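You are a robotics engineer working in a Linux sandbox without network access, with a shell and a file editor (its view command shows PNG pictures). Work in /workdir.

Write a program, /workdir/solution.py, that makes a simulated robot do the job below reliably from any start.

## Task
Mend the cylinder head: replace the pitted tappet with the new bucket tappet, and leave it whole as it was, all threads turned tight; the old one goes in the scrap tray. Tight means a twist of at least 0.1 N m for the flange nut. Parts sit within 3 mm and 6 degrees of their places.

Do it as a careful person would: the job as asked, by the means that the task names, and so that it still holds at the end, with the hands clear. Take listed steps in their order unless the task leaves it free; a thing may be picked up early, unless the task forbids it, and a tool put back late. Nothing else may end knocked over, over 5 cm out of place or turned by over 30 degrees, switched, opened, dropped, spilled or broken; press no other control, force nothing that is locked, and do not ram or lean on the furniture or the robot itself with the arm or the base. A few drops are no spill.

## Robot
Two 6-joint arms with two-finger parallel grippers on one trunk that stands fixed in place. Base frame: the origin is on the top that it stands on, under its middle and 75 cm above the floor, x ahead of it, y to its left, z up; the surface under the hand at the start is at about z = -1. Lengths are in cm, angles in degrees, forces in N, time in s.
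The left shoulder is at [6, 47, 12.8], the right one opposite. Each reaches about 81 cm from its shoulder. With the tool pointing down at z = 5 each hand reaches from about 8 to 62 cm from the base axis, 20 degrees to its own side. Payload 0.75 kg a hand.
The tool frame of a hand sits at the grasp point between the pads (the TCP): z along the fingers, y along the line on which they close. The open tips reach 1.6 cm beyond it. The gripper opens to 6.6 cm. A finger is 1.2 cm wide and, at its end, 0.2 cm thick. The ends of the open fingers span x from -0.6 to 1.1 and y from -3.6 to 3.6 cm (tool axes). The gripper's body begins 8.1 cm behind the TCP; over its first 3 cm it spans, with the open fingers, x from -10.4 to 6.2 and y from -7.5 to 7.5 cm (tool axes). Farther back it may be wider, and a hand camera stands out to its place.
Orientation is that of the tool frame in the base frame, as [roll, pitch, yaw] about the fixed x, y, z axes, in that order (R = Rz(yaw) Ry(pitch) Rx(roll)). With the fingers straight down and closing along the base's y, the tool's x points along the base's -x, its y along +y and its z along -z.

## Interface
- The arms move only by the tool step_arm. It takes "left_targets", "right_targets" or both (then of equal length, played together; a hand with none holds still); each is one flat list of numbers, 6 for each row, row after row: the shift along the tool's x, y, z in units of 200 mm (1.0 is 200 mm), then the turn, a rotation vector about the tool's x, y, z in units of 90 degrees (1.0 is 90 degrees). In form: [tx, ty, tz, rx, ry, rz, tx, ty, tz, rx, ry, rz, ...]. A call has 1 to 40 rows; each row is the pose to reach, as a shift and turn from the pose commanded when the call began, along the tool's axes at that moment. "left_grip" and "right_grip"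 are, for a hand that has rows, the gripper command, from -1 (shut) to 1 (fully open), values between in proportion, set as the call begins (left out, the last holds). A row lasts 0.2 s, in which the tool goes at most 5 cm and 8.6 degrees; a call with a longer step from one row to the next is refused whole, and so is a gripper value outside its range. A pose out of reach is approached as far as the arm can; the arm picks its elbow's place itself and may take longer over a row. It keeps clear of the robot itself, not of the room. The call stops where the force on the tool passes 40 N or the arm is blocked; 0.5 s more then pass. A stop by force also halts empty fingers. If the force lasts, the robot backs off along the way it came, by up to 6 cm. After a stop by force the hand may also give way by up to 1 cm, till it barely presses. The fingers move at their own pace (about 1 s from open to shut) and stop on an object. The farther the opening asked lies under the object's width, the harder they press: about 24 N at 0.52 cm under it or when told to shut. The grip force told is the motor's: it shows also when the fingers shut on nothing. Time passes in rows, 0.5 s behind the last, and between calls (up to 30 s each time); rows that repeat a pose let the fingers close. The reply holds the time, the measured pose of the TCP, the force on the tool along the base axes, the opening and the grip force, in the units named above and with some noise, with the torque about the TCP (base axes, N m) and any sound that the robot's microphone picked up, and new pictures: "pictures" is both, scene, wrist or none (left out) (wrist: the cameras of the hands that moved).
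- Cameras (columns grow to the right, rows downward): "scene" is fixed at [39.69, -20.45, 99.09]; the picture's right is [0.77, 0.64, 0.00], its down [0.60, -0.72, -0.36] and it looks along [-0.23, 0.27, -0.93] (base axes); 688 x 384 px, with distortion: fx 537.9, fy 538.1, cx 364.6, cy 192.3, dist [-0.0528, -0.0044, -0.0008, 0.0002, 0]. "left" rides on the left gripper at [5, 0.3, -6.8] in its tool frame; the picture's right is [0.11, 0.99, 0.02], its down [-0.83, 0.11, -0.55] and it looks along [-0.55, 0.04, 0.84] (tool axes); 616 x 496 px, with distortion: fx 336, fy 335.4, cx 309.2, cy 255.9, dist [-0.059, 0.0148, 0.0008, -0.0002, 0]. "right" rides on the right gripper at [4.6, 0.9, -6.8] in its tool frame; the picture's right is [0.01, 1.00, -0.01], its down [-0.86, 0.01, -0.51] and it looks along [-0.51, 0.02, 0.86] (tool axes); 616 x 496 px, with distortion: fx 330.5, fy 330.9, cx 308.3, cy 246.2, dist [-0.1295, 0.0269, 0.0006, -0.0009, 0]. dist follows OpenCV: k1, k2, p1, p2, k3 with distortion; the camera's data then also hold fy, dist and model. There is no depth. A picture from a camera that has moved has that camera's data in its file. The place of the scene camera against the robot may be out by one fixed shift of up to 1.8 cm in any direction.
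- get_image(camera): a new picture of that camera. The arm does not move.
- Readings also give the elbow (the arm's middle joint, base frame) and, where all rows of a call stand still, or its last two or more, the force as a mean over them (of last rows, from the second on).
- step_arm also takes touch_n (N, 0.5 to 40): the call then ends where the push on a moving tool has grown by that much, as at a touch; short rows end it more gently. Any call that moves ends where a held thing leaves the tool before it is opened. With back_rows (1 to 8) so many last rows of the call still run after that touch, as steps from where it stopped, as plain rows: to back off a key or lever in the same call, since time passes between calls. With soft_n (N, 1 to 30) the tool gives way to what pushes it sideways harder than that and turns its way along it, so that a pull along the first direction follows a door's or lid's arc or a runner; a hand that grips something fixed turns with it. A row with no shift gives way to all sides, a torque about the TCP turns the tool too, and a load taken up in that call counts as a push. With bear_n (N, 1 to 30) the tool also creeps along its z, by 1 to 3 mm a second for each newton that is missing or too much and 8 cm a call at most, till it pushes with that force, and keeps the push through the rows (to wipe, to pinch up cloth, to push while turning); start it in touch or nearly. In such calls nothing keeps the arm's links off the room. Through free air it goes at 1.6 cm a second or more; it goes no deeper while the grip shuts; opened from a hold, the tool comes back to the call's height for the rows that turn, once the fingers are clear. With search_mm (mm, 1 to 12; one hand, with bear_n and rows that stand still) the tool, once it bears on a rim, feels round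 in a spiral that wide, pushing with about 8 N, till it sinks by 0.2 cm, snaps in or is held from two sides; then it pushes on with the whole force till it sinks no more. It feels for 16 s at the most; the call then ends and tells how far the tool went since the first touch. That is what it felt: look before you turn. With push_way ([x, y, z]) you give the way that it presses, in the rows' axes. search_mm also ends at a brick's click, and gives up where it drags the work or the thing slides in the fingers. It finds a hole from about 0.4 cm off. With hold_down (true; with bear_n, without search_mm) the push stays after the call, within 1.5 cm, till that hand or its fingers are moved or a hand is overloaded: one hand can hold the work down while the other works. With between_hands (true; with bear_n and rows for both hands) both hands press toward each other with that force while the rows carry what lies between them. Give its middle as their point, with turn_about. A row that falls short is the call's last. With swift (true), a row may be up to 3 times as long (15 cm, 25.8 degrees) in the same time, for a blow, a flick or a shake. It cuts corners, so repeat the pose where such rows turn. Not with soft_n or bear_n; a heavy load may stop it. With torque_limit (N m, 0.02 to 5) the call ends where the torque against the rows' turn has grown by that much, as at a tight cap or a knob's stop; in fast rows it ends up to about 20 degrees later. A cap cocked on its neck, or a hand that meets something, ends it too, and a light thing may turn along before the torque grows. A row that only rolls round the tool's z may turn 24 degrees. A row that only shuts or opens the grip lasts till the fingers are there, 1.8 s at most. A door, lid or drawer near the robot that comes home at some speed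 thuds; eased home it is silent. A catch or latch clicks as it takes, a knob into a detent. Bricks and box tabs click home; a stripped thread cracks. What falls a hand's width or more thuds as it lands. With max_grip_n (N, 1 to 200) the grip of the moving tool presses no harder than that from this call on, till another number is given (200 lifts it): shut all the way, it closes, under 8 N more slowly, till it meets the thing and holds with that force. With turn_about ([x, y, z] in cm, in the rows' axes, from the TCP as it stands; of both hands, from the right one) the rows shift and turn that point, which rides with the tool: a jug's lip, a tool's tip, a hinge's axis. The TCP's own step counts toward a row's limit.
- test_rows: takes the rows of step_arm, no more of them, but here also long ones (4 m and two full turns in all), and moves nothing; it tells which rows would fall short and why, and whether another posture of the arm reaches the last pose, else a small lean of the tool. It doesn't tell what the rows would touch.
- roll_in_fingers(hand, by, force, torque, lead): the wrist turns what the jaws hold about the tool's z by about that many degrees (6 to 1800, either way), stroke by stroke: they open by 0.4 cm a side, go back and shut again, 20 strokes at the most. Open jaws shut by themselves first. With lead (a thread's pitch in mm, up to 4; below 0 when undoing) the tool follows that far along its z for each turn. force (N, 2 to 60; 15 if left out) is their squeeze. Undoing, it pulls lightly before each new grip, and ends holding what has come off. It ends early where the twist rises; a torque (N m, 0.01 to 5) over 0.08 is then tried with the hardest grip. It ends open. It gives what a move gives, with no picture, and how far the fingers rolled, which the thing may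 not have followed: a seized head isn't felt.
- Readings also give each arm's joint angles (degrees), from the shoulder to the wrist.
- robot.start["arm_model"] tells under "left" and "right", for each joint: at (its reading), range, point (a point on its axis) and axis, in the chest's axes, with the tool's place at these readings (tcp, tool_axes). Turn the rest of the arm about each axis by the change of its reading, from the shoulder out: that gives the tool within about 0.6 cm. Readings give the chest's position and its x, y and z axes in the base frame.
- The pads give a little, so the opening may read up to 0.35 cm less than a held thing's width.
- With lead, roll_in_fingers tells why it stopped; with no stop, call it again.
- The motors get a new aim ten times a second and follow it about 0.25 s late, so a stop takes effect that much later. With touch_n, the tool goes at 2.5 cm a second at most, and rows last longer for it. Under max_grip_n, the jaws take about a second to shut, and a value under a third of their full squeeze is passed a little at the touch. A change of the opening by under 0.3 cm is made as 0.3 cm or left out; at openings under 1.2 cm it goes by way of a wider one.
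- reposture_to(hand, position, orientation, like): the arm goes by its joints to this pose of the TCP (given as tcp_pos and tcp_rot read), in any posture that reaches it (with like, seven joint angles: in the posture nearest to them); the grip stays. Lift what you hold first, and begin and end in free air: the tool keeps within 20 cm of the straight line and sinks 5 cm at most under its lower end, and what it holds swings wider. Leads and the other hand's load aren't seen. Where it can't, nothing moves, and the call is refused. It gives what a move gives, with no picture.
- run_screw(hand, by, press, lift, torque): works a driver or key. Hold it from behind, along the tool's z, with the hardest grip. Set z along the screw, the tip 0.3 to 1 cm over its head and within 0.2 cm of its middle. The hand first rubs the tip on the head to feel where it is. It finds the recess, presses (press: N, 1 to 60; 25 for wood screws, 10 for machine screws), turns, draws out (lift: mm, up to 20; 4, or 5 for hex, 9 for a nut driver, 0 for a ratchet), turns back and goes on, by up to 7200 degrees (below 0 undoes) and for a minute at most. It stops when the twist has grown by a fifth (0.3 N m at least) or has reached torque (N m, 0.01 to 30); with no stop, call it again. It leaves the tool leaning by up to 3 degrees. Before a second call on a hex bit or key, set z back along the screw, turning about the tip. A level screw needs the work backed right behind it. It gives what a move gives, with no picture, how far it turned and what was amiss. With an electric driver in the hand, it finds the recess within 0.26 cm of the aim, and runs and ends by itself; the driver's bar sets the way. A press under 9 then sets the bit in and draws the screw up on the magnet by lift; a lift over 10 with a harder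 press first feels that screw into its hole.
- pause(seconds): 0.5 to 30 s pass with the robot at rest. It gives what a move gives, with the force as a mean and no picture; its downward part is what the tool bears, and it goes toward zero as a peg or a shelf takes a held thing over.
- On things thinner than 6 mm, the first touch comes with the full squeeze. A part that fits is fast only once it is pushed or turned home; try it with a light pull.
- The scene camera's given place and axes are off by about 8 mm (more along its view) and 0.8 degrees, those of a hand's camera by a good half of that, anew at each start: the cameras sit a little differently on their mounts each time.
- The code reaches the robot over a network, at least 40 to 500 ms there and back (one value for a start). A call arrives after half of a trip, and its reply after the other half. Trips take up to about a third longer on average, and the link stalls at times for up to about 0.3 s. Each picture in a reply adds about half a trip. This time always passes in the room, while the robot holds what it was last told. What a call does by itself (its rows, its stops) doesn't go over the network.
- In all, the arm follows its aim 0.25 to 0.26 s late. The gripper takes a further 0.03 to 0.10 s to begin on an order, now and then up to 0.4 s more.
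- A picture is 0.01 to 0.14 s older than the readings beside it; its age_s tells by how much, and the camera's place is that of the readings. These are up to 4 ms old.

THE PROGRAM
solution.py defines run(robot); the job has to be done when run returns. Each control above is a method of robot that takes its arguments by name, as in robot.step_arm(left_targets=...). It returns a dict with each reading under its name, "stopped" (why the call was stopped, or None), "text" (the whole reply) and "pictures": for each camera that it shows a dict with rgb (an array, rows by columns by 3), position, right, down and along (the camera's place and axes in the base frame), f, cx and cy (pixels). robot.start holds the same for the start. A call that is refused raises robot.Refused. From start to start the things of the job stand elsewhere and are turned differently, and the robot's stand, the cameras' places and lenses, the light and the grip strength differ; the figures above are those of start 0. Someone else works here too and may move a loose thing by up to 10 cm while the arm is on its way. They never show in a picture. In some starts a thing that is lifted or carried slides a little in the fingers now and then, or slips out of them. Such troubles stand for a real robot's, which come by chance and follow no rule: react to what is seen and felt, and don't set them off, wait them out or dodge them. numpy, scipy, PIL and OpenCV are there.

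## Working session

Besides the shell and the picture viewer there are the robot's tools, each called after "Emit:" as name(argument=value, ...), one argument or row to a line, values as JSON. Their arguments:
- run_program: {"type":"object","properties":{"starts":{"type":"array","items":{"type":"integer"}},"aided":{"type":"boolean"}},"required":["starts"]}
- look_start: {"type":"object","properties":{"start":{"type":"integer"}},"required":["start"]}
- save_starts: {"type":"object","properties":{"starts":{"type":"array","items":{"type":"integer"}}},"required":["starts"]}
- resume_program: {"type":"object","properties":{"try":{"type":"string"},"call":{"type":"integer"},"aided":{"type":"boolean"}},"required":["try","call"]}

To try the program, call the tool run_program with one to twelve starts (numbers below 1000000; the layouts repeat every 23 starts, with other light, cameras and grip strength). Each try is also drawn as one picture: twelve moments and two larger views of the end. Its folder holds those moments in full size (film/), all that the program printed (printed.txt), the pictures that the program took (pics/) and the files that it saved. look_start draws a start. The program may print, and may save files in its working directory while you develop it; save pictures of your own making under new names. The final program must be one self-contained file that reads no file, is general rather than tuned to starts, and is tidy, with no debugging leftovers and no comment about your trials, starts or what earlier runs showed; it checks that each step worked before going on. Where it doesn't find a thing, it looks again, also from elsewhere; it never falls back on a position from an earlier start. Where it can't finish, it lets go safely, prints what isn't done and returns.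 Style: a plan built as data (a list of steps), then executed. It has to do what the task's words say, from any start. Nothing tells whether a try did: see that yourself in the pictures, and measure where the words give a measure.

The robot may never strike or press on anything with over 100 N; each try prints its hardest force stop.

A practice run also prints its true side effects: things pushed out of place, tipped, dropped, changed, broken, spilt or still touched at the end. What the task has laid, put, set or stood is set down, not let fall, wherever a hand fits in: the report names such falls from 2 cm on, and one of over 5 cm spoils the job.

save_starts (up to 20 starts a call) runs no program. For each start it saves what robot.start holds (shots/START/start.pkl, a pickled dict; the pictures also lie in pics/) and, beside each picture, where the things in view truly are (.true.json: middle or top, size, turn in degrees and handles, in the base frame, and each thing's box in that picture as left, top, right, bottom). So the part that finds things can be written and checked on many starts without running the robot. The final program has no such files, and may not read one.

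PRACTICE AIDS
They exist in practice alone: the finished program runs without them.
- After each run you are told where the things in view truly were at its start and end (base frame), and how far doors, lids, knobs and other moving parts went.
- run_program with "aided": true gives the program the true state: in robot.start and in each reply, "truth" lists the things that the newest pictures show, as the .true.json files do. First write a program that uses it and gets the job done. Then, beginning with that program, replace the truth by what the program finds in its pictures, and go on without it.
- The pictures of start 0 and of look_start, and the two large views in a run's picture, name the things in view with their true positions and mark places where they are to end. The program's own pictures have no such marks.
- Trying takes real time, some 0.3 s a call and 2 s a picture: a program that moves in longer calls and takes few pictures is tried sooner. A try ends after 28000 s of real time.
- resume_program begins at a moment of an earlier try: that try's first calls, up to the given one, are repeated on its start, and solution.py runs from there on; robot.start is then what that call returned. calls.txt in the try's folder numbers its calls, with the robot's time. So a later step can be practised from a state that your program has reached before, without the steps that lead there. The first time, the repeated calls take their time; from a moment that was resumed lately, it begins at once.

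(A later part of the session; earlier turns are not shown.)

```bash
cd /workdir && cat src/40_head* src/45_shapes*
```

```text
# ---------------------------------------------------------------------------------------------------- the head

# The head's proportions: origin in the middle of its deck, x along the camshaft. Its size is measured anew.
HOLES = grid([-11.9, -5.853, 5.853, 11.9], [-4.194, 4.194], [0]).reshape(-1, 3)
HOLE_RADIUS = 0.535
DECK_HEIGHT = 9.19
RIM = np.array([13.88, 6.05, 0.82])
SEATS = [-10.435, -6.733, -1.854, 1.854, 6.733, 10.435]
BEARINGS = [-4.29, 4.29]
FLANGE = np.array([-14.52, 0, 0])
STUD_SPAN, STUD_TOP = 2.14, 5.31
TAPPET_TOP, AXIS_HEIGHT, CAP_TOP, NUT_TOP = 1.06, 2.575, 4.41, 5.63


class Head:
    """Where the cylinder head stands and how large it is."""

    def __init__(self, position, yaw, size=1.0):
        self.position, self.yaw, self.size = np.array(position, float), yaw, size
        self.axes = turn("z", yaw)

    def at(self, *point):
        return self.position + self.size * np.asarray(point if len(point) > 1 else point[0], float) @ self.axes.T

    def local(self, points):
        return (np.asarray(points) - self.position) @ self.axes / self.size

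    @property
    def bench(self):
        return self.position[2] - DECK_HEIGHT * self.size

    def covers(self, points, margin=0.0):
        return (np.abs(self.local(points))[..., :2] < RIM[:2] + margin).all(axis=-1)

    def hides(self, points, eye):
        """Whether the head's body stands between points and an eye."""
        start = self.local(points)
        way = self.local(eye) - start + 1e-9
        parts = np.sort([([*-RIM[:2], -DECK_HEIGHT - 1] - start) / way, ([*RIM[:2], -0.1] - start) / way], axis=0)
        return np.maximum(parts[0].max(axis=-1), 0) < parts[1].min(axis=-1)


def spot_head(view, deck):
    """The head as its pattern of holes shows it, or None."""
    pixels = dark_discs(view, deck, HOLE_RADIUS)
    if len(pixels) < 5:
        return None
    spots, model = view.on_level(pixels[:14], deck) @ [1, 1j, 0], HOLES @ [1, 1j, 0]
    guesses = []
    for (a, b), (i, j) in product(combinations(spots, 2), permutations(model, 2)):
        gain = (a - b) / (i - j)
        if abs(abs(gain) - 1) < 0.22 and gain.imag >= 0:
            gaps = np.abs((a + gain * (model - i))[:, None] - spots).min(axis=1)
            guesses.append((np.maximum(0, 1 - gaps ** 2).sum(), a - gain * i, gain))
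    score, origin, gain = max(guesses, key=lambda guess: guess[0], default=(0, 0, 0))
    return Head([origin.real, origin.imag, deck], np.degrees(np.angle(gain)), abs(gain)) if score > 4.2 else None


def match_holes(view, head, slack):
    """Which holes the view shows, and their pixels; slack is how far the camera's pose may be out."""
    pixels = dark_discs(view, head.position[2], HOLE_RADIUS * head.size)
    if not len(pixels):
        return np.zeros(0, int), pixels
    offsets = view.on_level(pixels, head.position[2]) - head.at(HOLES)[:, None]
    shifts = [shift for shift in offsets.reshape(-1, 3) if norm(shift) < slack] or [np.zeros(3)]
    gaps = max((norm(offsets - shift, axis=2) for shift in shifts),
               key=lambda gaps: np.maximum(0, 0.5 * slack - gaps.min(axis=1)).sum())
    holes = np.nonzero(gaps.min(axis=1) < 0.5 * slack)[0]
    return holes, pixels[gaps.argmin(axis=1)[holes]]


def fit_fingers(arm, views):
    """Find the open fingertips in the mean of several views; gives their residuals for a camera mount."""
    picture = {"rgb": np.mean([view.colour for view in views], axis=0), "f": views[0].focal[0],
               "fy": views[0].focal[1], "cx": views[0].centre[0], "cy": views[0].centre[1], "dist": views[0].lens,
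               **dict(zip(("right", "down", "along", "position"), arm.told_eye[:3].T))}
    view = View(picture)
    points, tangents = finger_edges(views[0].opening)
    normals = view.outline(points, tangents)[1]
    across, deep = np.arange(-1.5, 1.51, 0.1), np.arange(-1.8, 1.81, 0.2)
    shifts = grid(across, across, deep).reshape(-1, 3)
    trial = view.project(points - (shifts @ view.pose[:3, :3].T)[:, None])
    soft = np.log(cv2.GaussianBlur(view.grey, (0, 0), 1.5) + 10)
    contrast = (view.sample(trial + 3 * normals, soft) - view.sample(trial - 3 * normals, soft)).mean(axis=1)
    mount = np.r_[shifts[contrast.argmax()], np.zeros(3)]

    def residuals(values):
        return ((view.project(points, view.pose @ nudge(values)) - edge) * normals).sum(axis=1)[strength > 4] / 0.4

    for reach in (5, 2):
        pixels, normals = view.outline(points, tangents, view.pose @ nudge(mount))
        edge, strength = view.edges(pixels, normals, reach, 1)
        mount = adjust(residuals, Calibration.MOUNT_SPREAD, mount)
    if np.sum(np.abs(residuals(mount)) < 2) < 0.7 * len(points):
        raise Trouble(f"the {arm.side} camera does not show its fingertips")
    return mount, residuals


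class Calibration:
    """Fits the head, the arms' joint offsets and the cameras' mounts to all sightings of holes and fingers."""
    MOUNT_SPREAD = [0.4, 0.4, 0.6, 0.4, 0.4, 0.4]
    JOINT_SPREAD = [1.5, 0.6, 0.6, 3.0, 2.0, 3.0]

    def __init__(self, head):
        self.first = head
        self.values = np.zeros(5)
        self.arms, self.fingers, self.sightings = [], [], []

    def add_arm(self, arm, views):
        mount, residuals = fit_fingers(arm, views)
        self.arms.append(arm)
        self.fingers.append(residuals)
        self.values = np.r_[self.values, np.zeros(6), mount]
        arm.eye = arm.told_eye @ nudge(mount)

    def head(self, values):
        return Head(self.first.position + values[:3], self.first.yaw + values[3], 1 + values[4])

    def residuals(self, values):
        holes = self.head(values).at(HOLES)
        own = values[5:].reshape(-1, 2, 6)
        errors = [fingers(mount) for fingers, (_, mount) in zip(self.fingers, own)]
        for view, seen, pixels in self.sightings:
            bias, mount = own[self.arms.index(view.arm)]
            pose = view.arm.chain.pose(view.joints + np.radians(bias)) @ view.arm.told_eye @ nudge(mount)
            errors.append((view.project(holes[seen], pose) - pixels).ravel() / 0.4)
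        return np.concatenate(errors)

    def solve(self):
        spread = [5, 5, 2, 10, 0.03] + (self.JOINT_SPREAD + self.MOUNT_SPREAD) * len(self.arms)
        self.values = adjust(self.residuals, spread, self.values)
        for arm, (bias, mount) in zip(self.arms, self.values[5:].reshape(-1, 2, 6)):
            arm.bias, arm.eye, arm.fix = np.radians(bias), arm.told_eye @ nudge(mount), np.eye(4)
        return self.head(self.values)


# ---------------------------------------------------------------------------------------------------- loose parts

class Shape:
    """The form of a part, made of convex prisms; its origin is in the middle of its top face."""

    def __init__(self, size):
        self.size = size
        self.points, self.tangents, self.faces = np.zeros((0, 3)), np.zeros((0, 3)), np.zeros((0, 2, 3))
        self.solids = []

    def edge(self, points, tangents, faces=np.zeros((2, 3))):
        """Add an edge; one between two given faces of a round side shows only where it is the outline."""
        self.points, self.tangents = np.r_[self.points, self.size * points], np.r_[self.tangents, tangents]
        self.faces = np.r_[self.faces, np.broadcast_to(faces, (len(points), 2, 3))]
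        return self

    def keep(self, chosen):
        self.points, self.tangents, self.faces = self.points[chosen], self.tangents[chosen], self.faces[chosen]

    def ring(self, points):
        return self.edge(points, unit(np.roll(points, -1, axis=0) - np.roll(points, 1, axis=0)))

    def prism(self, corners, reach, spacing):
        reach = np.array(reach, float)
        sides = unit(np.cross(np.roll(corners, -1, axis=0) - corners, reach))
        sides *= np.sign(sides[0] @ (corners[0] - corners.mean(axis=0)))
        normals = np.r_[sides, [-unit(reach), unit(reach)]]
        self.solids.append((normals, self.size * (normals * np.r_[corners, corners[:1], corners[:1] + reach]).sum(1)))
        rounded = len(corners) > 8
        for end in (corners, corners + reach):
            self.ring(end) if rounded else self.edge(*polyline(np.r_[end, end[:1]], spacing))
        for k, corner in enumerate(corners if norm(reach) > 0.5 else []):
            self.edge(*polyline([corner, corner + reach], spacing), sides[[k - 1, k]] * rounded)
        return self

    def seen(self, pose, view):
        """The edge points and tangents, in the part's axes, that neither the part nor the head hides from a view."""
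        sight = carry(inv(pose), view.pose[:3, 3]) - self.points
        index = np.nonzero(np.einsum("nkj,nj->nk", self.faces, sight).prod(axis=1) <= 0)[0]
        for normals, offsets in self.solids:
            rate = sight[index] @ normals.T + 1e-9
            part = (offsets - 0.02 - self.points[index] @ normals.T) / rate
            index = index[np.where(rate > 0, part, 1).min(axis=1) <= np.where(rate < 0, part, 0).max(axis=1)]
        if view.head:
            index = index[~view.head.hides(carry(pose, self.points[index]), view.pose[:3, 3])]
        return self.points[index], self.tangents[index]


def edge_scores(view, maps, shape, pose, shifts, most=2000):
    """How well the edges of a shape, moved by each of the shifts, agree with a view at so many points at the most."""
    points, tangents = (each[::len(each) // most + 1] for each in shape.seen(pose, view))
    points = carry(pose, points)
    normals = view.outline(points, tangents @ pose[:3, :3].T)[1]
    direction = np.round(bearing(normals.T) / 15).astype(int) % 12
    pixels = view.project(points + shifts[:, None])
    shown = view.shows(pixels)
    column, row = np.moveaxis(np.round(pixels).astype(int) * shown[..., None], -1, 0)
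    return (maps[direction, row, column] * shown).sum(axis=1) / np.maximum(shown.sum(axis=1), 10 + 0.5 * len(points))


def explained(view, maps, shape, pose):
    """How much of a view's edges a shape accounts for; edges that fall together count once."""
    points, tangents = shape.seen(pose, view)
    ends = np.stack([view.project(carry(pose, points + reach * tangents)) for reach in (-0.15, 0.15)], axis=1)
    directions = np.full(view.grey.shape, 255, np.uint8)
    for a, b in sorted(np.round(8 * ends[view.shows(ends).all(axis=1)]).astype(int), key=lambda e: norm(e[1] - e[0])):
        cv2.line(directions, a, b, round(bearing(b - a) / 15 + 6) % 12, 3, shift=3)
    rows, columns = np.nonzero(directions < 255)
    return maps[directions[rows, columns], rows, columns].sum()


def search(views, shape, poses, spots, promise, tolerance=0.0):
    """Likely poses of a part, best first: it lies in one of the poses, moved to a promising one of a grid of spots."""
    step = norm(spots[1, 0] - spots[0, 0])
    flat = spots.reshape(-1, 3)
    tiles = np.unique(np.floor((flat - flat[0]) / 5) @ [1000, 1, 0.1], return_inverse=True)[1]
    total, best, kinds = np.zeros(spots.shape[:2]), np.zeros(len(flat)), np.zeros(len(flat), int)
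    for view in views:
        distance = view.pose[2, 3] - flat[:, 2].min()
        maps = view.edge_maps(int(np.clip(0.7 * step * view.focal[0] / distance, 2, 4)))
        pixels = view.project(flat + poses[0][:3, 3])
        likely = promise(flat, view)
        shown = view.shows(pixels) & (likely > 0.15)
        busy = shown & (view.sample(pixels, cv2.blur(maps.max(axis=0) ** 2, (81, 81))) > 0.04)
        scores = np.zeros((len(poses), len(flat)))
        for tile in np.unique(tiles[busy]):
            index = np.nonzero(busy & (tiles == tile))[0]
            middle = flat[index].mean(axis=0)
            scores[:, index] = [edge_scores(view, maps, shape, shifted(pose, middle), flat[index] - middle, 90)
                                for pose in poses]
        scores += 0.3 * (likely - 0.6)
        kinds, best = np.where(scores.max(axis=0) > best, scores.argmax(axis=0), kinds), np.maximum(best, scores.max(0))
        near = ndimage.maximum_filter(scores.max(axis=0).reshape(total.shape), 2 * round(tolerance / step) + 1)
        total += shown.reshape(total.shape) * np.maximum(near - 0.55, -0.15)
    peaks = (total == ndimage.maximum_filter(total, round(1.5 / step))) & (total > 0)
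    labels, count = ndimage.label(peaks)
    places = ndimage.maximum_position(best, labels.ravel(), range(1, count + 1)) if count else []
    found = [(total.flat[place[0]], shifted(poses[kinds[place]], flat[place])) for place in places]
    return sorted(found, key=lambda item: -item[0])


def fit_shape(view, shape, pose, spread, axes=np.eye(3)):
    """Draw a pose onto a view's edges and tell how well it agrees; spread is how far it may shift and turn."""
    def moved(values):
        return pivot @ nudge(values) @ inv(pivot) @ pose

    pivot, values = frame(pose[:3, 3], axes), np.zeros(6)
    for reach in (4, 2, 1.5):
        points, tangents = shape.seen(moved(values), view)
        pixels, normals = view.outline(carry(moved(values), points), tangents @ moved(values)[:3, :3].T)
        edge, strength = view.edges(pixels, normals, reach)
        weight = view.shows(pixels) * strength / (strength + 8) / (0.2 + 0.15 * reach)
        values = adjust(lambda v: ((view.project(carry(moved(v), points)) - edge) * normals).sum(axis=1) * weight,
                        spread, values, rounds=2)
    return moved(values), edge_scores(view, view.edge_maps(1), shape, moved(values), np.zeros((1, 3)))[0]


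def best_match(view, shape, poses, shifts, penalty=0.0):
    """The one of all poses, each moved by each shift, that agrees best with a view."""
    maps = view.edge_maps(3)
    scores = np.array([edge_scores(view, maps, shape, pose, shifts) for pose in poses]) - penalty
    pose, shift = np.unravel_index(scores.argmax(), scores.shape)
    return shifted(poses[pose], shifts[shift])


def nut_shape(size):
    shape = Shape(size).prism(0.74 * circle(6), [0, 0, -1.08], 0.25)
    shape.prism(0.835 * circle(28) - 1.08 * UP, [0, 0, -0.14], 0.25)
    return shape.ring(0.415 * circle(12)).ring(0.415 * circle(12) - 1.22 * UP)


def cap_shape(size):
    corners = np.array([[1, 1, 0], [-1, 1, 0], [-1, -1, 0], [1, -1, 0]]) * [0.816, 2.96, 0]
    shape, sole = Shape(size).prism(corners, [0, 0, -1.73], 0.3), -1.73 * UP
    shape.keep(norm((shape.points / size - sole)[:, 1:], axis=1) > 1.055)
    arch = np.array([turn("x", angle) @ UP for angle in range(-75, 76, 15)])
    for side in (-1, 1):
        shape.edge(arch * [0, 1.055, 0.96] + sole + [0.816 * side, 0, 0], np.cross([1, 0, 0], arch))
        shape.edge(*polyline(sole + [[-0.816, 1.055 * side, 0], [0.816, 1.055 * side, 0]], 0.3))
        bore = 0.43 * circle(14) + [0, STUD_SPAN * side, 0]
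        shape.ring(bore).ring(bore + sole)
    return shape


def tappet_shape(size):
    shape = Shape(size).prism(1.44 * circle(32) - 0.08 * UP, [0, 0, -2.37], 0.5)
    return shape.ring(1.37 * circle(32)).ring(1.37 * circle(32) - 2.53 * UP)


def flange_shape(size):
    return Shape(size).prism(1.86 * circle(24)[:, ::-1] + FLANGE, [-1.25, 0, 0], 0.3)


def shaft_shape(size):
    """The camshaft with its origin on the axis between the bearings and its flange toward -x."""
    ring, fine, along = circle(24)[:, ::-1], circle(360)[:, ::-1], np.array([1.0, 0, 0])
    shape = flange_shape(size)
    for radius, start, end in ((1.06, FLANGE[0], 12.6), (1.38, -5.56, -5.28), (1.38, 5.28, 5.56)):
        shape.prism(radius * ring + start * along, (end - start) * along, 0.3)
    for seat, angle in zip(SEATS, (-120, 0, 120) * 2):
        support = np.maximum(1.44, 0.6 + 1.6 * fine @ turn("x", angle) @ UP)
        lobe = ring / (ring @ fine.T / support).max(axis=1, keepdims=True)
        shape.prism(lobe + (seat - 0.663) * along, 1.326 * along, 0.4)
    return shape


@dataclass(frozen=True)
class Kind:
    """How parts of one kind are built and handled."""
    form: object
    block: tuple    # half length, half width, rounding and top of an upright block round it
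    height: float   # of its origin above the bench
    period: int     # the turn after which it is gripped alike
    width: float    # between the fingers
    opening: float  # of the fingers as they come down beside it
    depth: float    # of the fingertips under its origin
    aside: float    # of its origin along the tool's x
    entry: float    # how far above its place it first meets the head
    lean: int       # the most that the tool may lean when it fits the part
    waist: float    # how far under its origin it is gripped when it has fallen over
    rests: tuple    # its tilt and its turn about its own axis on each face that it can lie on


NUT = Kind(nut_shape, (0, 0, 0.85, 0), 1.22, 60, 1.28, 2.5, 0.75, 0.0, 0.9, 0, 0.9, ((0, 0), (96, 30), (180, 0)))
CAP = Kind(cap_shape, (0.82, 2.96, 0, 0), 1.73, 180, 5.92, OPEN, 1.2, 0.3, 2.63, 16, 0.87, ((0, 0), (90, 0), (180, 0)))
TAPPET = Kind(tappet_shape, (0, 0, 1.45, 0), 2.53, 15, 2.88, 4.1, 0.78, 0.3, 1.47, 24, 1.27, ((0, 0), (90, 0)))
SHAFT = Kind(shaft_shape, (13.8, 0, 2.0, 2.05), 1.6, 180, 2.12, 4.4, 1.0, 0.2, 1.0, 16, 0.0, ((0, 0),))
LEANS = (0, -5, 5, -10, 10, -16, 16, -24, 24, -33, 33)
STEEPEST_LEAN = max(LEANS)


class Part:
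    """A loose part: where it belongs and where it was last known to be."""

    def __init__(self, name, kind, size, home):
        self.name, self.kind, self.size, self.shape = name, kind, size, kind.form(size)
        self.waist = -kind.waist * size * UP
        self.home = self.pose = home
        self.state = FITTED
        self.misses = []

    @property
    def position(self):
        return self.pose[:3, 3]

    @property
    def height(self):
        return self.kind.height * self.size

    @property
    def round(self):
        return self.kind.period < 180

    def note_miss(self):
        """It could not be taken from where it was thought to be; a spot that fails twice is not tried again."""
        self.misses.append(carry(self.pose, self.waist))
        self.state = LOST

    def laid(self, spot, axes):
        """Its pose when it has these axes and touches a level, with its waist over a spot of that level."""
        lowest = [((self.shape.points - self.waist) @ up).min() for up in (UP, axes[2])]
        return frame(spot + (self.height + self.waist[2] + lowest[0] - lowest[1]) * UP, axes) @ frame(-self.waist)

    def lying(self, tilt, twist):
        """The poses in which it can lie on a face, over the origin."""
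        span = 360 if tilt % 180 or self.kind is SHAFT else self.kind.period
        step = {CAP: 7.5, SHAFT: 3}.get(self.kind, 15)
        return [self.laid(np.zeros(3), turn("z", yaw_of(self.pose) + yaw) @ turn("y", tilt) @ turn("z", twist))
                for yaw in np.arange(-span / 2, span / 2, step)]

    def swivelled(self, pose):
        """A pose, and others that are turned a little from it about the upright through the waist."""
        step = 3 if not self.round else 0 if self.kind is TAPPET and not fallen(pose) else 12
        waist = carry(pose, self.waist)
        return [frame(waist, turn("z", yaw)) @ frame(-waist) @ pose for yaw in np.unique(step * np.arange(-2, 3))]

    def holds(self, most):
        """Poses of the tool, in the part's axes, that grip it leaning by so much at the most, and their leans."""
        hinge = "x" if self.kind is SHAFT else "y"
        holds = [(down(yaw) @ turn(hinge, lean), TIP - self.kind.depth + 0.004 * abs(lean), lean)
                 for lean in LEANS if abs(lean) <= most for yaw in range(0, 360, self.kind.period)]
        return (np.array([frame(-axes @ [self.kind.aside, 0, along], axes) for axes, along, _ in holds]),
                np.array([lean for _, _, lean in holds]))

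    def waist_holds(self):
        """Poses of the tool, in the part's axes, that grip it as it lies fallen over."""
        if tilt_of(self.pose) < 135:
            yaws = bearing(self.pose[:3, 2]) + np.arange(0, 360, 90 if self.round else 180)
        else:
            yaws = yaw_of(self.pose) + np.arange(0, 360, self.kind.period) + 30 * self.round
        return inv(self.pose) @ [pad_at(carry(self.pose, self.waist), yaw, lean) for lean in LEANS for yaw in yaws]

    def footprint(self):
        """The centres, in the part's axes, and the radius of discs that cover it."""
        length, width, rounding, _ = self.size * np.array(self.kind.block)
        end = [length, 0, 0] if length > width else [0, width, 0]
        return np.linspace(-1, 1, int(max(end)) + 1)[:, None] * end + self.waist, rounding + min(length, width)

    def distance(self, points):
        top = carry(self.pose, self.waist) - self.waist
        return block_distance((points - top) @ turn("z", yaw_of(self.pose)), self.size * np.r_[0, 0, self.kind.block])
```

```bash
cd /workdir && cat src/50_bench* src/60_job*
```

```text
# ---------------------------------------------------------------------------------------------------- the bench

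TRAY = np.array([6.1, 4.8, 2.4])
TRAY_FLOOR = 0.4
# The head's fixed features as upright blocks: middle, half length, half width, rounding, top.
HEAD_BLOCKS = np.array([(0, 0, 13.9, 6.05, 0.5, 0)]
                       + [(0, y, 13.5, 0, 0.4, RIM[2]) for y in (-5.65, 5.65)]
                       + [(x, 0, 0, 5.65, 0.4, RIM[2]) for x in (-13.47, 13.47)]
                       + [(x, 0, 0.82, 2.96, 0, 2.68) for x in BEARINGS]
                       + [(x, y, 0, 0, 0.4, STUD_TOP) for x in BEARINGS for y in (-STUD_SPAN, STUD_SPAN)])


def tint(colour):
    """Hue and saturation as the angle and size of a complex number."""
    return colour @ np.exp(2j * np.pi * np.arange(3) / 3).astype(np.complex64) / (colour.max(axis=-1) + 10)


def hand_points(opening):
    """Points on a hand, in tool axes."""
    points = []
    for back in (0, 0.8, 1.6, 2.6, 3.6, 4.8, 6, 7.5, 9):
        across = np.linspace(-0.15 - 0.35 * min(back, 5.5), 0.85 + 0.2 * min(back, 5.5), 3)
        outward = opening / 2 + np.linspace(0, 0.17 + 0.45 * back, 3)
        points.append(grid(across, np.r_[outward, -outward], [TIP - back]))
    points.append(grid([-3.5, 0, 3.5], np.linspace(-7.5, 7.5, 7), [-8.1, -11]))
    points.append(grid([-10.4, -8, -5.5], [-2.6, 0, 2.6], [-8.1, -11.5, -15]))
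    points.append(grid([4, 6.2], [-1.5, 0.3, 2.1], [-6.2, -9]))
    points += [4 * circle(8) - back * UP for back in (15, 20)]
    return np.vstack([part.reshape(-1, 3) for part in points])


class Bench:
    """A map of the bench in cells of 1 cm: where it is bare, and how tall things elsewhere can be at the most."""

    def __init__(self, head, views):
        self.head = head
        self.cells = grid(np.arange(-30, 67), np.arange(-75, 76), [head.bench])[:, :, 0]
        self.tallest, self.votes = np.full(self.cells.shape[:2], 28.0), np.zeros(self.cells.shape[:2])
        self.balance, self.wood = {}, {}
        for arm in {view.arm for view in views}:
            self.learn_colours(arm, [view for view in views if view.arm is arm])
        for view in views:
            self.vote(view)
        for view in views:
            self.carve(view)
        self.tray = self.find_tray(views)

    def shown(self, points, view):
        return view.shows(view.project(points)) & ~self.head.hides(points, view.pose[:3, 3])

    def learn_colours(self, arm, views):
        """A camera's white balance from the head's grey rim, and the commonest clear colour around the head."""
        def colours(points):
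            return np.vstack([view.sample(view.project(points[self.shown(points, view)]), view.colour) for view in views])

        rim = colours(self.head.at(grid(np.arange(-12, 12.1, 0.5), [-5.65, 5.65], [RIM[2]]).reshape(-1, 3))) + 1
        rim = rim[rim.max(axis=1) <= max(245, np.percentile(rim.max(axis=1), 25))]
        self.balance[arm] = np.median(rim.mean(axis=1, keepdims=True) / rim, axis=0)
        around = grid(np.arange(-26, 26.1, 0.5), np.arange(-18, 18.1, 0.5), [-DECK_HEIGHT]).reshape(-1, 3)
        tints = tint(colours(self.head.at(around)) * self.balance[arm])
        tints = tints[(np.abs(tints) > 0.15) & (np.angle(tints) > 0.15)]
        tints = tints[::len(tints) // 1500 + 1]
        near = np.abs(tints[:, None] - tints) < 0.07
        self.wood[arm] = tints[near[near.sum(axis=1).argmax()]].mean()

    def tints(self, view):
        return tint(cv2.GaussianBlur(view.colour, (0, 0), 1.0) * self.balance[view.arm])

    def bare_pixels(self, view):
        ratio = self.tints(view) / self.wood[view.arm]
        glare = view.colour.max(axis=2) > 245
        return ((np.angle(ratio) > -0.22) & (np.angle(ratio) < 0.25 + 0.3 * glare) & (np.abs(ratio) > 0.62)
                & (np.abs(ratio) < 1.45) & (view.grey > 30)).astype(np.uint8)

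    def red_pixels(self, view):
        tints = self.tints(view)
        return ((tints.real > 0.45) & (np.abs(tints - 0.68) < 0.8 * np.abs(tints - self.wood[view.arm]))).astype(np.uint8)

    def deck_pixels(self, view):
        """The pixels that show the bare deck or its holes."""
        pixels = grid(*map(np.arange, view.grey.shape))[..., ::-1]
        points = view.on_level(pixels, self.head.position[2])
        inside, tints = self.head.covers(points, -0.8), self.tints(view)
        plain = inside & (np.abs(self.head.local(points)[..., 1]) > 3) & (view.covered == 0)
        if not plain.any():
            return plain
        usual = np.median(tints.real[plain]) + 1j * np.median(tints.imag[plain])
        holes = np.min([norm(points - hole, axis=-1) for hole in self.head.at(HOLES)], axis=0) < HOLE_RADIUS
        return inside & (holes | (np.abs(tints - usual) < 0.09) & (view.grey > 0.55 * np.median(view.grey[plain])))

    def vote(self, view):
        steep = self.shown(self.cells, view) * np.maximum(0, unit(view.pose[:3, 3] - self.cells)[..., 2] - 0.4) ** 3
        self.votes += steep * (2.0 * view.sample(view.project(self.cells), self.bare_pixels(view)) - 1)

    @property
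    def bare(self):
        patches = ndimage.label(ndimage.binary_opening(np.pad(self.votes[1:-1, 1:-1] > 0, 1), np.ones((3, 3))))[0]
        return (np.bincount(patches.ravel())[patches] > 250) & (patches > 0)

    def carve(self, view):
        """Every ray that ends on bare bench has passed through free air."""
        bare, eye = cv2.erode(self.bare_pixels(view), np.ones((5, 5))), view.pose[:3, 3]
        for height in np.arange(0, eye[2] - self.head.bench - 2, 1.5):
            ends = eye + (self.cells + height * UP - eye) / (1 - height / (eye[2] - self.head.bench))
            free = self.shown(ends, view) & (view.sample(view.project(ends), bare) > 0) & (self.read(self.bare, ends) > 0)
            self.tallest[free] = np.minimum(self.tallest[free], height)

    def revise(self, view):
        """Strike off the cells on which a new view shows something."""
        steep = self.shown(self.cells, view) & (unit(view.pose[:3, 3] - self.cells)[..., 2] > 0.7)
        taken = steep & (view.sample(view.project(self.cells), self.bare_pixels(view)) == 0)
        self.votes[ndimage.binary_opening(taken, np.ones((2, 2)))] = -1

    def read(self, field, points):
        index = np.moveaxis((points - self.cells[0, 0])[..., :2], -1, 0)
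        return ndimage.map_coordinates(field.astype(float), index, order=1, mode="nearest")

    def room(self, points):
        """How far points are from anything but bare bench, and from the bench's edge or something large."""
        bare = self.bare
        large = ndimage.binary_opening(~bare & ~self.head.covers(self.cells, 3), np.ones((11, 11)))
        return [self.read(ndimage.distance_transform_edt(free), points) for free in (bare, ~large)]

    def openness(self, points):
        """The share of bare bench around points."""
        return self.read(ndimage.uniform_filter(self.bare.astype(float), 11), points)

    def in_tray(self, points, radius):
        return self.tray is not None and norm((points - self.tray)[..., :2], axis=-1) < radius

    def floor(self, points):
        """The points of the deck, the tray or the bench that lie under points."""
        level = np.where(self.head.covers(points), self.head.position[2], self.head.bench + TRAY_FLOOR * self.in_tray(points, 5.5))
        return points * FLAT + level[..., None] * UP

    def promise(self, part, spots, view):
        """How much each spot looks as if it bore something as large as a part, with bare ground around it."""
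        def share(radius):
            pixels = view.project(spots[:, None] + radius * circle(12) + part.height / 2 * UP)
            shown = view.shows(pixels)
            return (view.sample(pixels, ground) * shown).sum(axis=1) / np.maximum(shown.sum(axis=1), 6)

        ground = self.bare_pixels(view) | self.red_pixels(view) | self.deck_pixels(view)
        free = self.shown(spots + part.height * UP, view) & (self.distance(spots + 0.6 * UP) > 0.3)
        return free * share(0.9 + 1.1 * sum(part.kind.block[1:3])) * (1 - 0.6 * share(0.45))

    def doubt(self, points):
        """How deep points lie in space that no camera has seen to be free, apart from around the head and the mast."""
        known = self.head.covers(self.cells, 4) | (norm(self.cells[..., :2] - [-2, 0], axis=-1) < 10)
        tallest = np.where(known, np.minimum(self.tallest, 3), ndimage.median_filter(self.tallest, 3))
        height = self.read(tallest, points)
        return np.maximum(0, height - np.maximum(points[..., 2] - self.head.bench, 0))

    def distance(self, points):
        """How far points are from the head, the mast and the bench."""
        local = self.head.local(points)
        return np.min([self.head.size * block_distance(local, block) for block in HEAD_BLOCKS]
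                      + [block_distance(points, np.array([0, 0, 0, 0, 5.7, 8.5])),
                         rod_distance(points, [0, 0, 10], [-17, 0, 55], 3.3), points[..., 2] - self.head.bench + 0.6], axis=0)

    def find_tray(self, views):
        """The middle of the red tray's floor, or None."""
        cells = grid(np.arange(-25, 55, 0.5), np.arange(-55, 55, 0.5), [self.head.bench])[:, :, 0]
        votes, seen = np.zeros(cells.shape[:2]), np.zeros(cells.shape[:2])
        for view in views:
            levels = np.array([cells + TRAY_FLOOR * UP, cells + TRAY[2] * UP])
            shown = self.shown(levels, view).all(axis=0)
            votes += shown * (1.5 * view.sample(view.project(levels), self.red_pixels(view)).all(axis=0) - 0.5)
            seen += shown
        evidence = np.clip(2 * votes / np.maximum(seen, 1), -1, 1)
        offsets = grid(np.arange(-8, 8.1, 0.5), np.arange(-8, 8.1, 0.5), [0])[:, :, 0]
        boxes = [(np.abs(offsets @ turn("z", yaw)) <= TRAY).all(axis=-1) for yaw in range(0, 180, 10)]
        match = np.max([cv2.filter2D(evidence, -1, box / box.sum()) for box in boxes], axis=0)
        return cells[match > match.max() - 0.01].mean(axis=0) + TRAY_FLOOR * UP if match.max() > 0.3 else None


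# ---------------------------------------------------------------------------------------------------- getting about

class Workplace:
    """What is known of the bench, and how the hands see it and get about over it."""

    def __init__(self, robot):
        self.arms = [Arm(robot, "right"), Arm(robot, "left")]
        self.head = self.bench = self.calibration = self.busy = None
        self.views, self.parts, self.stops = [], {}, []

    @staticmethod
    def home(arm):
        return frame([24, 36 * arm.sign, 28], down())

    def nearest_arm(self, point):
        return min(self.arms, key=lambda arm: norm(arm.base - point))

    def look(self, arm):
        """The hand's present view, with the arm's pose corrected by the holes that it shows."""
        if arm.view is None:
            arm.stay(look=True)
        view, arm.fix = arm.view, np.eye(4)
        view.head = self.head
        arm.place_view(view)
        seen, pixels = match_holes(view, self.head, 0.8) if self.head.covers(arm.position, 2) else ([], [])
        if len(seen):
            holes, tool = self.head.at(HOLES[seen]), view.tool
            change = adjust(lambda v: (view.project(holes, tool @ nudge(v) @ arm.eye) - pixels).ravel() / 0.25,
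                            [0.08] * 3 + [0.12] * 3, rounds=2)
            arm.fix = tool @ nudge(change) @ inv(tool)
            arm.place_view(view, arm.fix)
            trace("  look", arm.side, seen, change)
        trace_view(view)
        return view

    def look_past(self, arm):
        """The hand's present view without what it holds."""
        view = self.look(arm)
        if arm.load:
            view.cover(carry(view.tool @ arm.in_hand, arm.load.shape.points))
            view.covered = cv2.dilate(view.covered, np.ones((15, 15)))
        return view

    def glance(self, arm, pose):
        arm.move(pose, look=True)
        self.views.append(arm.view)
        return arm.view

    def find_head(self, arm):
        for x, y, yaw in ((17, 5, 0), (15, 0, 0), (22, 8, 20), (14, 12, -20), (25, 2, 0), (12, 4, 0)):
            head = spot_head(self.glance(arm, frame([x, y * arm.sign, 26], down(yaw * arm.sign, 12))), DECK_HEIGHT - 0.5)
            if head:
                return head
        raise Trouble("the cylinder head was not found")

    def calibrate(self, arm):
        """Look over an arm's side of the bench, then at the head from all sides."""
        for x, y, lean in ((28, 40, 5), (24, 27, 22), (14, 25, 22), (4, 25, 22), (16, 18, 12)):
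            self.glance(arm, frame([x, y * arm.sign, 29], down(0, lean)))
        rough = self.find_head(arm)
        self.calibration = self.calibration or Calibration(rough)
        self.calibration.sightings.append((arm.view, *match_holes(arm.view, rough, 2.0)))
        self.calibration.add_arm(arm, [view for view in self.views if view.arm is arm])
        self.head = self.calibration.solve()
        for along, across, height, yaw in ((4, 3, 12, 0), (3, 0, 14, 80), (3, 1, 13, 35), (0, 1, 13, -35),
                                           (1, 0, 14, -80), (9, 2, 11, 0)):
            spot = self.head.position + [across, along * arm.sign, height]
            reach = (spot - arm.base) * FLAT
            view = self.glance(arm, frame(spot - unit(reach) * max(0, norm(reach) - 50), down(yaw * arm.sign)))
            self.calibration.sightings.append((view, *match_holes(view, self.head, 1.6)))
            self.head = self.calibration.solve()
        arm.move(frame(arm.position + 4 * UP, down()))
        arm.move(self.home(arm))
        for view in self.views:
            view.arm.place_view(view)

    def clearance(self, points, spare=None):
        """How far points are from the fixed things and from the parts that rest somewhere."""
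        return np.min([self.bench.distance(points)] + [part.distance(points) for part in self.parts.values()
                                                       if part is not spare and part.state not in (HELD, LOST)], axis=0)

    def risks(self, arm, poses, opening, margin=0.0, spare=None):
        """For each pose, the risk from known things (1 at a touch or a limit of the arm) and from unseen ones."""
        points = hand_points(opening)
        body = np.nonzero(points[:, 2] < -5)[0]
        wanted = margin + 0.15 + 0.08 * (TIP - points[:, 2])
        if arm.load and margin:
            load = carry(arm.in_hand, arm.load.shape.points[::len(arm.load.shape.points) // 60])
            points, wanted = np.r_[points, load], np.r_[wanted, margin * (0.65 + 0.14 * norm(load, axis=1))]
        points = carry_each(poses, points)
        gaps = [self.clearance(points, spare)]
        gaps += [rod_distance(points, other.base * FLAT, other.base, 7.5) for other in self.arms]
        gaps += [rod_distance(points, *carry(self.home(other), [[0, 0, -9], [0, 0, -20]]), 10)
                 for other in self.arms if other is not arm]
        near = np.maximum(0, 1 - np.min(gaps, axis=0) / wanted).max(axis=1)
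        unseen = np.minimum(self.bench.doubt(points) / 4, 1)
        low = np.clip(np.minimum(3 * unseen, self.head.bench + 5.5 - points[..., 2]), 0, 1)[:, body].max(axis=1)
        barred = sum(0.5 * (norm((poses - stop)[:, :3] * [6, 6, 6, 1], axis=(1, 2)) < 8) for stop in self.stops)
        return arm.chain.strain(poses) + near ** 2 + barred, 0.4 * unseen.mean(axis=1) + 0.12 * unseen.max(axis=1) + 0.9 * low

    def costs(self, arm, poses, opening, margin=0.0, spare=None):
        """The risks of poses, with the strain of rising from them."""
        return sum(self.risks(arm, poses, opening, margin, spare)) + 0.4 * arm.chain.strain(frame(6 * UP) @ poses)

    def cheapest(self, arm, choices, opening, extra=0.0, margin=0.0, spare=None):
        """The least sum of a choice's cost and its extra, and which choice has it; a choice is a pose or several."""
        def summed(measure, chosen):
            return measure(chosen.reshape(-1, 4, 4)).reshape(len(chosen), -1).sum(axis=1)

        extra = np.broadcast_to(extra, len(choices))
        least = extra + summed(arm.chain.strain, choices)
        order, best = np.argsort(least), (np.inf, 0)
        for batch in np.array_split(order, len(order) // 100 + 1)[:25]:
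            if least[batch[0]] >= best[0]:
                break
            costs = extra[batch] + summed(lambda poses: self.costs(arm, poses, opening, margin, spare), choices[batch])
            best = min(best, (costs.min(), batch[costs.argmin()]))
        return best

    def route(self, arm, start, goal, opening):
        """The cost and the poses of the lowest clear way between two poses: up, round the shoulder, down."""
        if norm((goal - start)[:2, 3]) < 0.7 and askew(goal, start) < 6:
            return 0.0, straight(start, goal, 2.0)
        floor, best = min(start[2, 3], goal[2, 3]), (np.inf, [])
        for effort, rise, pull in sorted((0.006 * rise + 0.004 * pull, rise, pull)
                                         for rise in (0, 1.5, *range(3, 28, 2)) for pull in (0, 5, 10, 16)):
            if effort >= best[0]:
                break
            level = arm.arc(start, goal, floor + rise, pull)
            up, descent = straight(start, level[0], 2.0)[:-1], straight(level[-1], goal, 2.0)
            known, unseen = self.risks(arm, np.array(up + level + descent), opening, 1.6)
            cost = effort + known[len(up):-len(descent)].max() + 0.15 * unseen.sum()
            best = min(best, (cost, up + level[:1] + level + level[-1:] + descent), key=lambda way: way[0])
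        return best

    def way_to(self, arm, goal, opening):
        """The route to a pose and its cost; by way of the hand's home where that is clearly safer."""
        cost, way = self.route(arm, arm.pose, goal, opening)
        if cost > 0.5:
            first, out = self.route(arm, arm.pose, self.home(arm), opening)
            second, back = self.route(arm, self.home(arm), goal, opening)
            if first + second < cost - 0.1:
                return first + second, out + back
        return cost, way

    def travel(self, arm, goal, grip=None, look=False):
        """Bring a hand to a pose in free air, after the other hand has made way."""
        if self.busy not in (None, arm):
            self.travel(self.busy, self.home(self.busy))
        self.busy = arm
        if not self.head.covers(goal[:3, 3], 2):
            arm.fix = np.eye(4)
        for _ in range(3):
            cost, way = self.way_to(arm, goal, max(arm.opening, grip or 0))
            trace("  route", arm.side, goal[:3, 3], yaw_of(goal), "cost", cost, "top", max(p[2, 3] for p in way), len(way)) if cost else None
            stopped = arm.follow(way, grip=grip, look=look)["stopped"]
            miss = goal[:3, 3] - arm.position
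            if norm(miss) < 1.5:
                return
            trace("  SHORT", miss, stopped)
            if stopped:
                self.stops.append(arm.pose)
                arm.move(shifted(arm.pose, 2 * UP + unit((arm.base - arm.position) * FLAT)))
                if norm(miss[:2]) < 5:
                    break
        self.stops.append(goal)
        raise Trouble(f"the {arm.side} hand does not get where it should")

    def look_at(self, arm, point, distance, across=None):
        """A view of a point from about that far, from above or slantwise along a level direction; None if out of reach."""
        sight = arm.eye[:3, 3] + distance * arm.eye[:3, :3] @ unit(np.array([0, -0.48 if arm.load else -0.25, 1]))
        poses = np.array([frame(point - down(yaw, lean) @ sight, down(yaw, lean))
                          for yaw in range(0, 360, 20) for lean in (20, 10, 0, -12, -24)])
        eyes = (poses @ arm.eye)[:, :3, 3]
        rays = unit(eyes - point)
        extra = 0.3 * (1 - rays[:, 2]) + 2.0 * self.head.hides(point, eyes) + 0.0003 * between(poses[:, :3, 1], arm.pose[:3, 1])
        if across is not None:
            screened = self.clearance(point + np.arange(1.5, 6, 0.5)[:, None, None] * rays).min(axis=0) < 0.3
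            extra += np.abs(0.65 - np.abs(rays @ across)) + 0.6 * screened
        cost, index = self.cheapest(arm, poses, OPEN, extra, margin=1.0)
        if cost > 1.8 or self.way_to(arm, poses[index], OPEN)[0] > 1.0:
            return None
        self.travel(arm, poses[index], grip=None if arm.load else OPEN, look=True)
        return self.look_past(arm)
```

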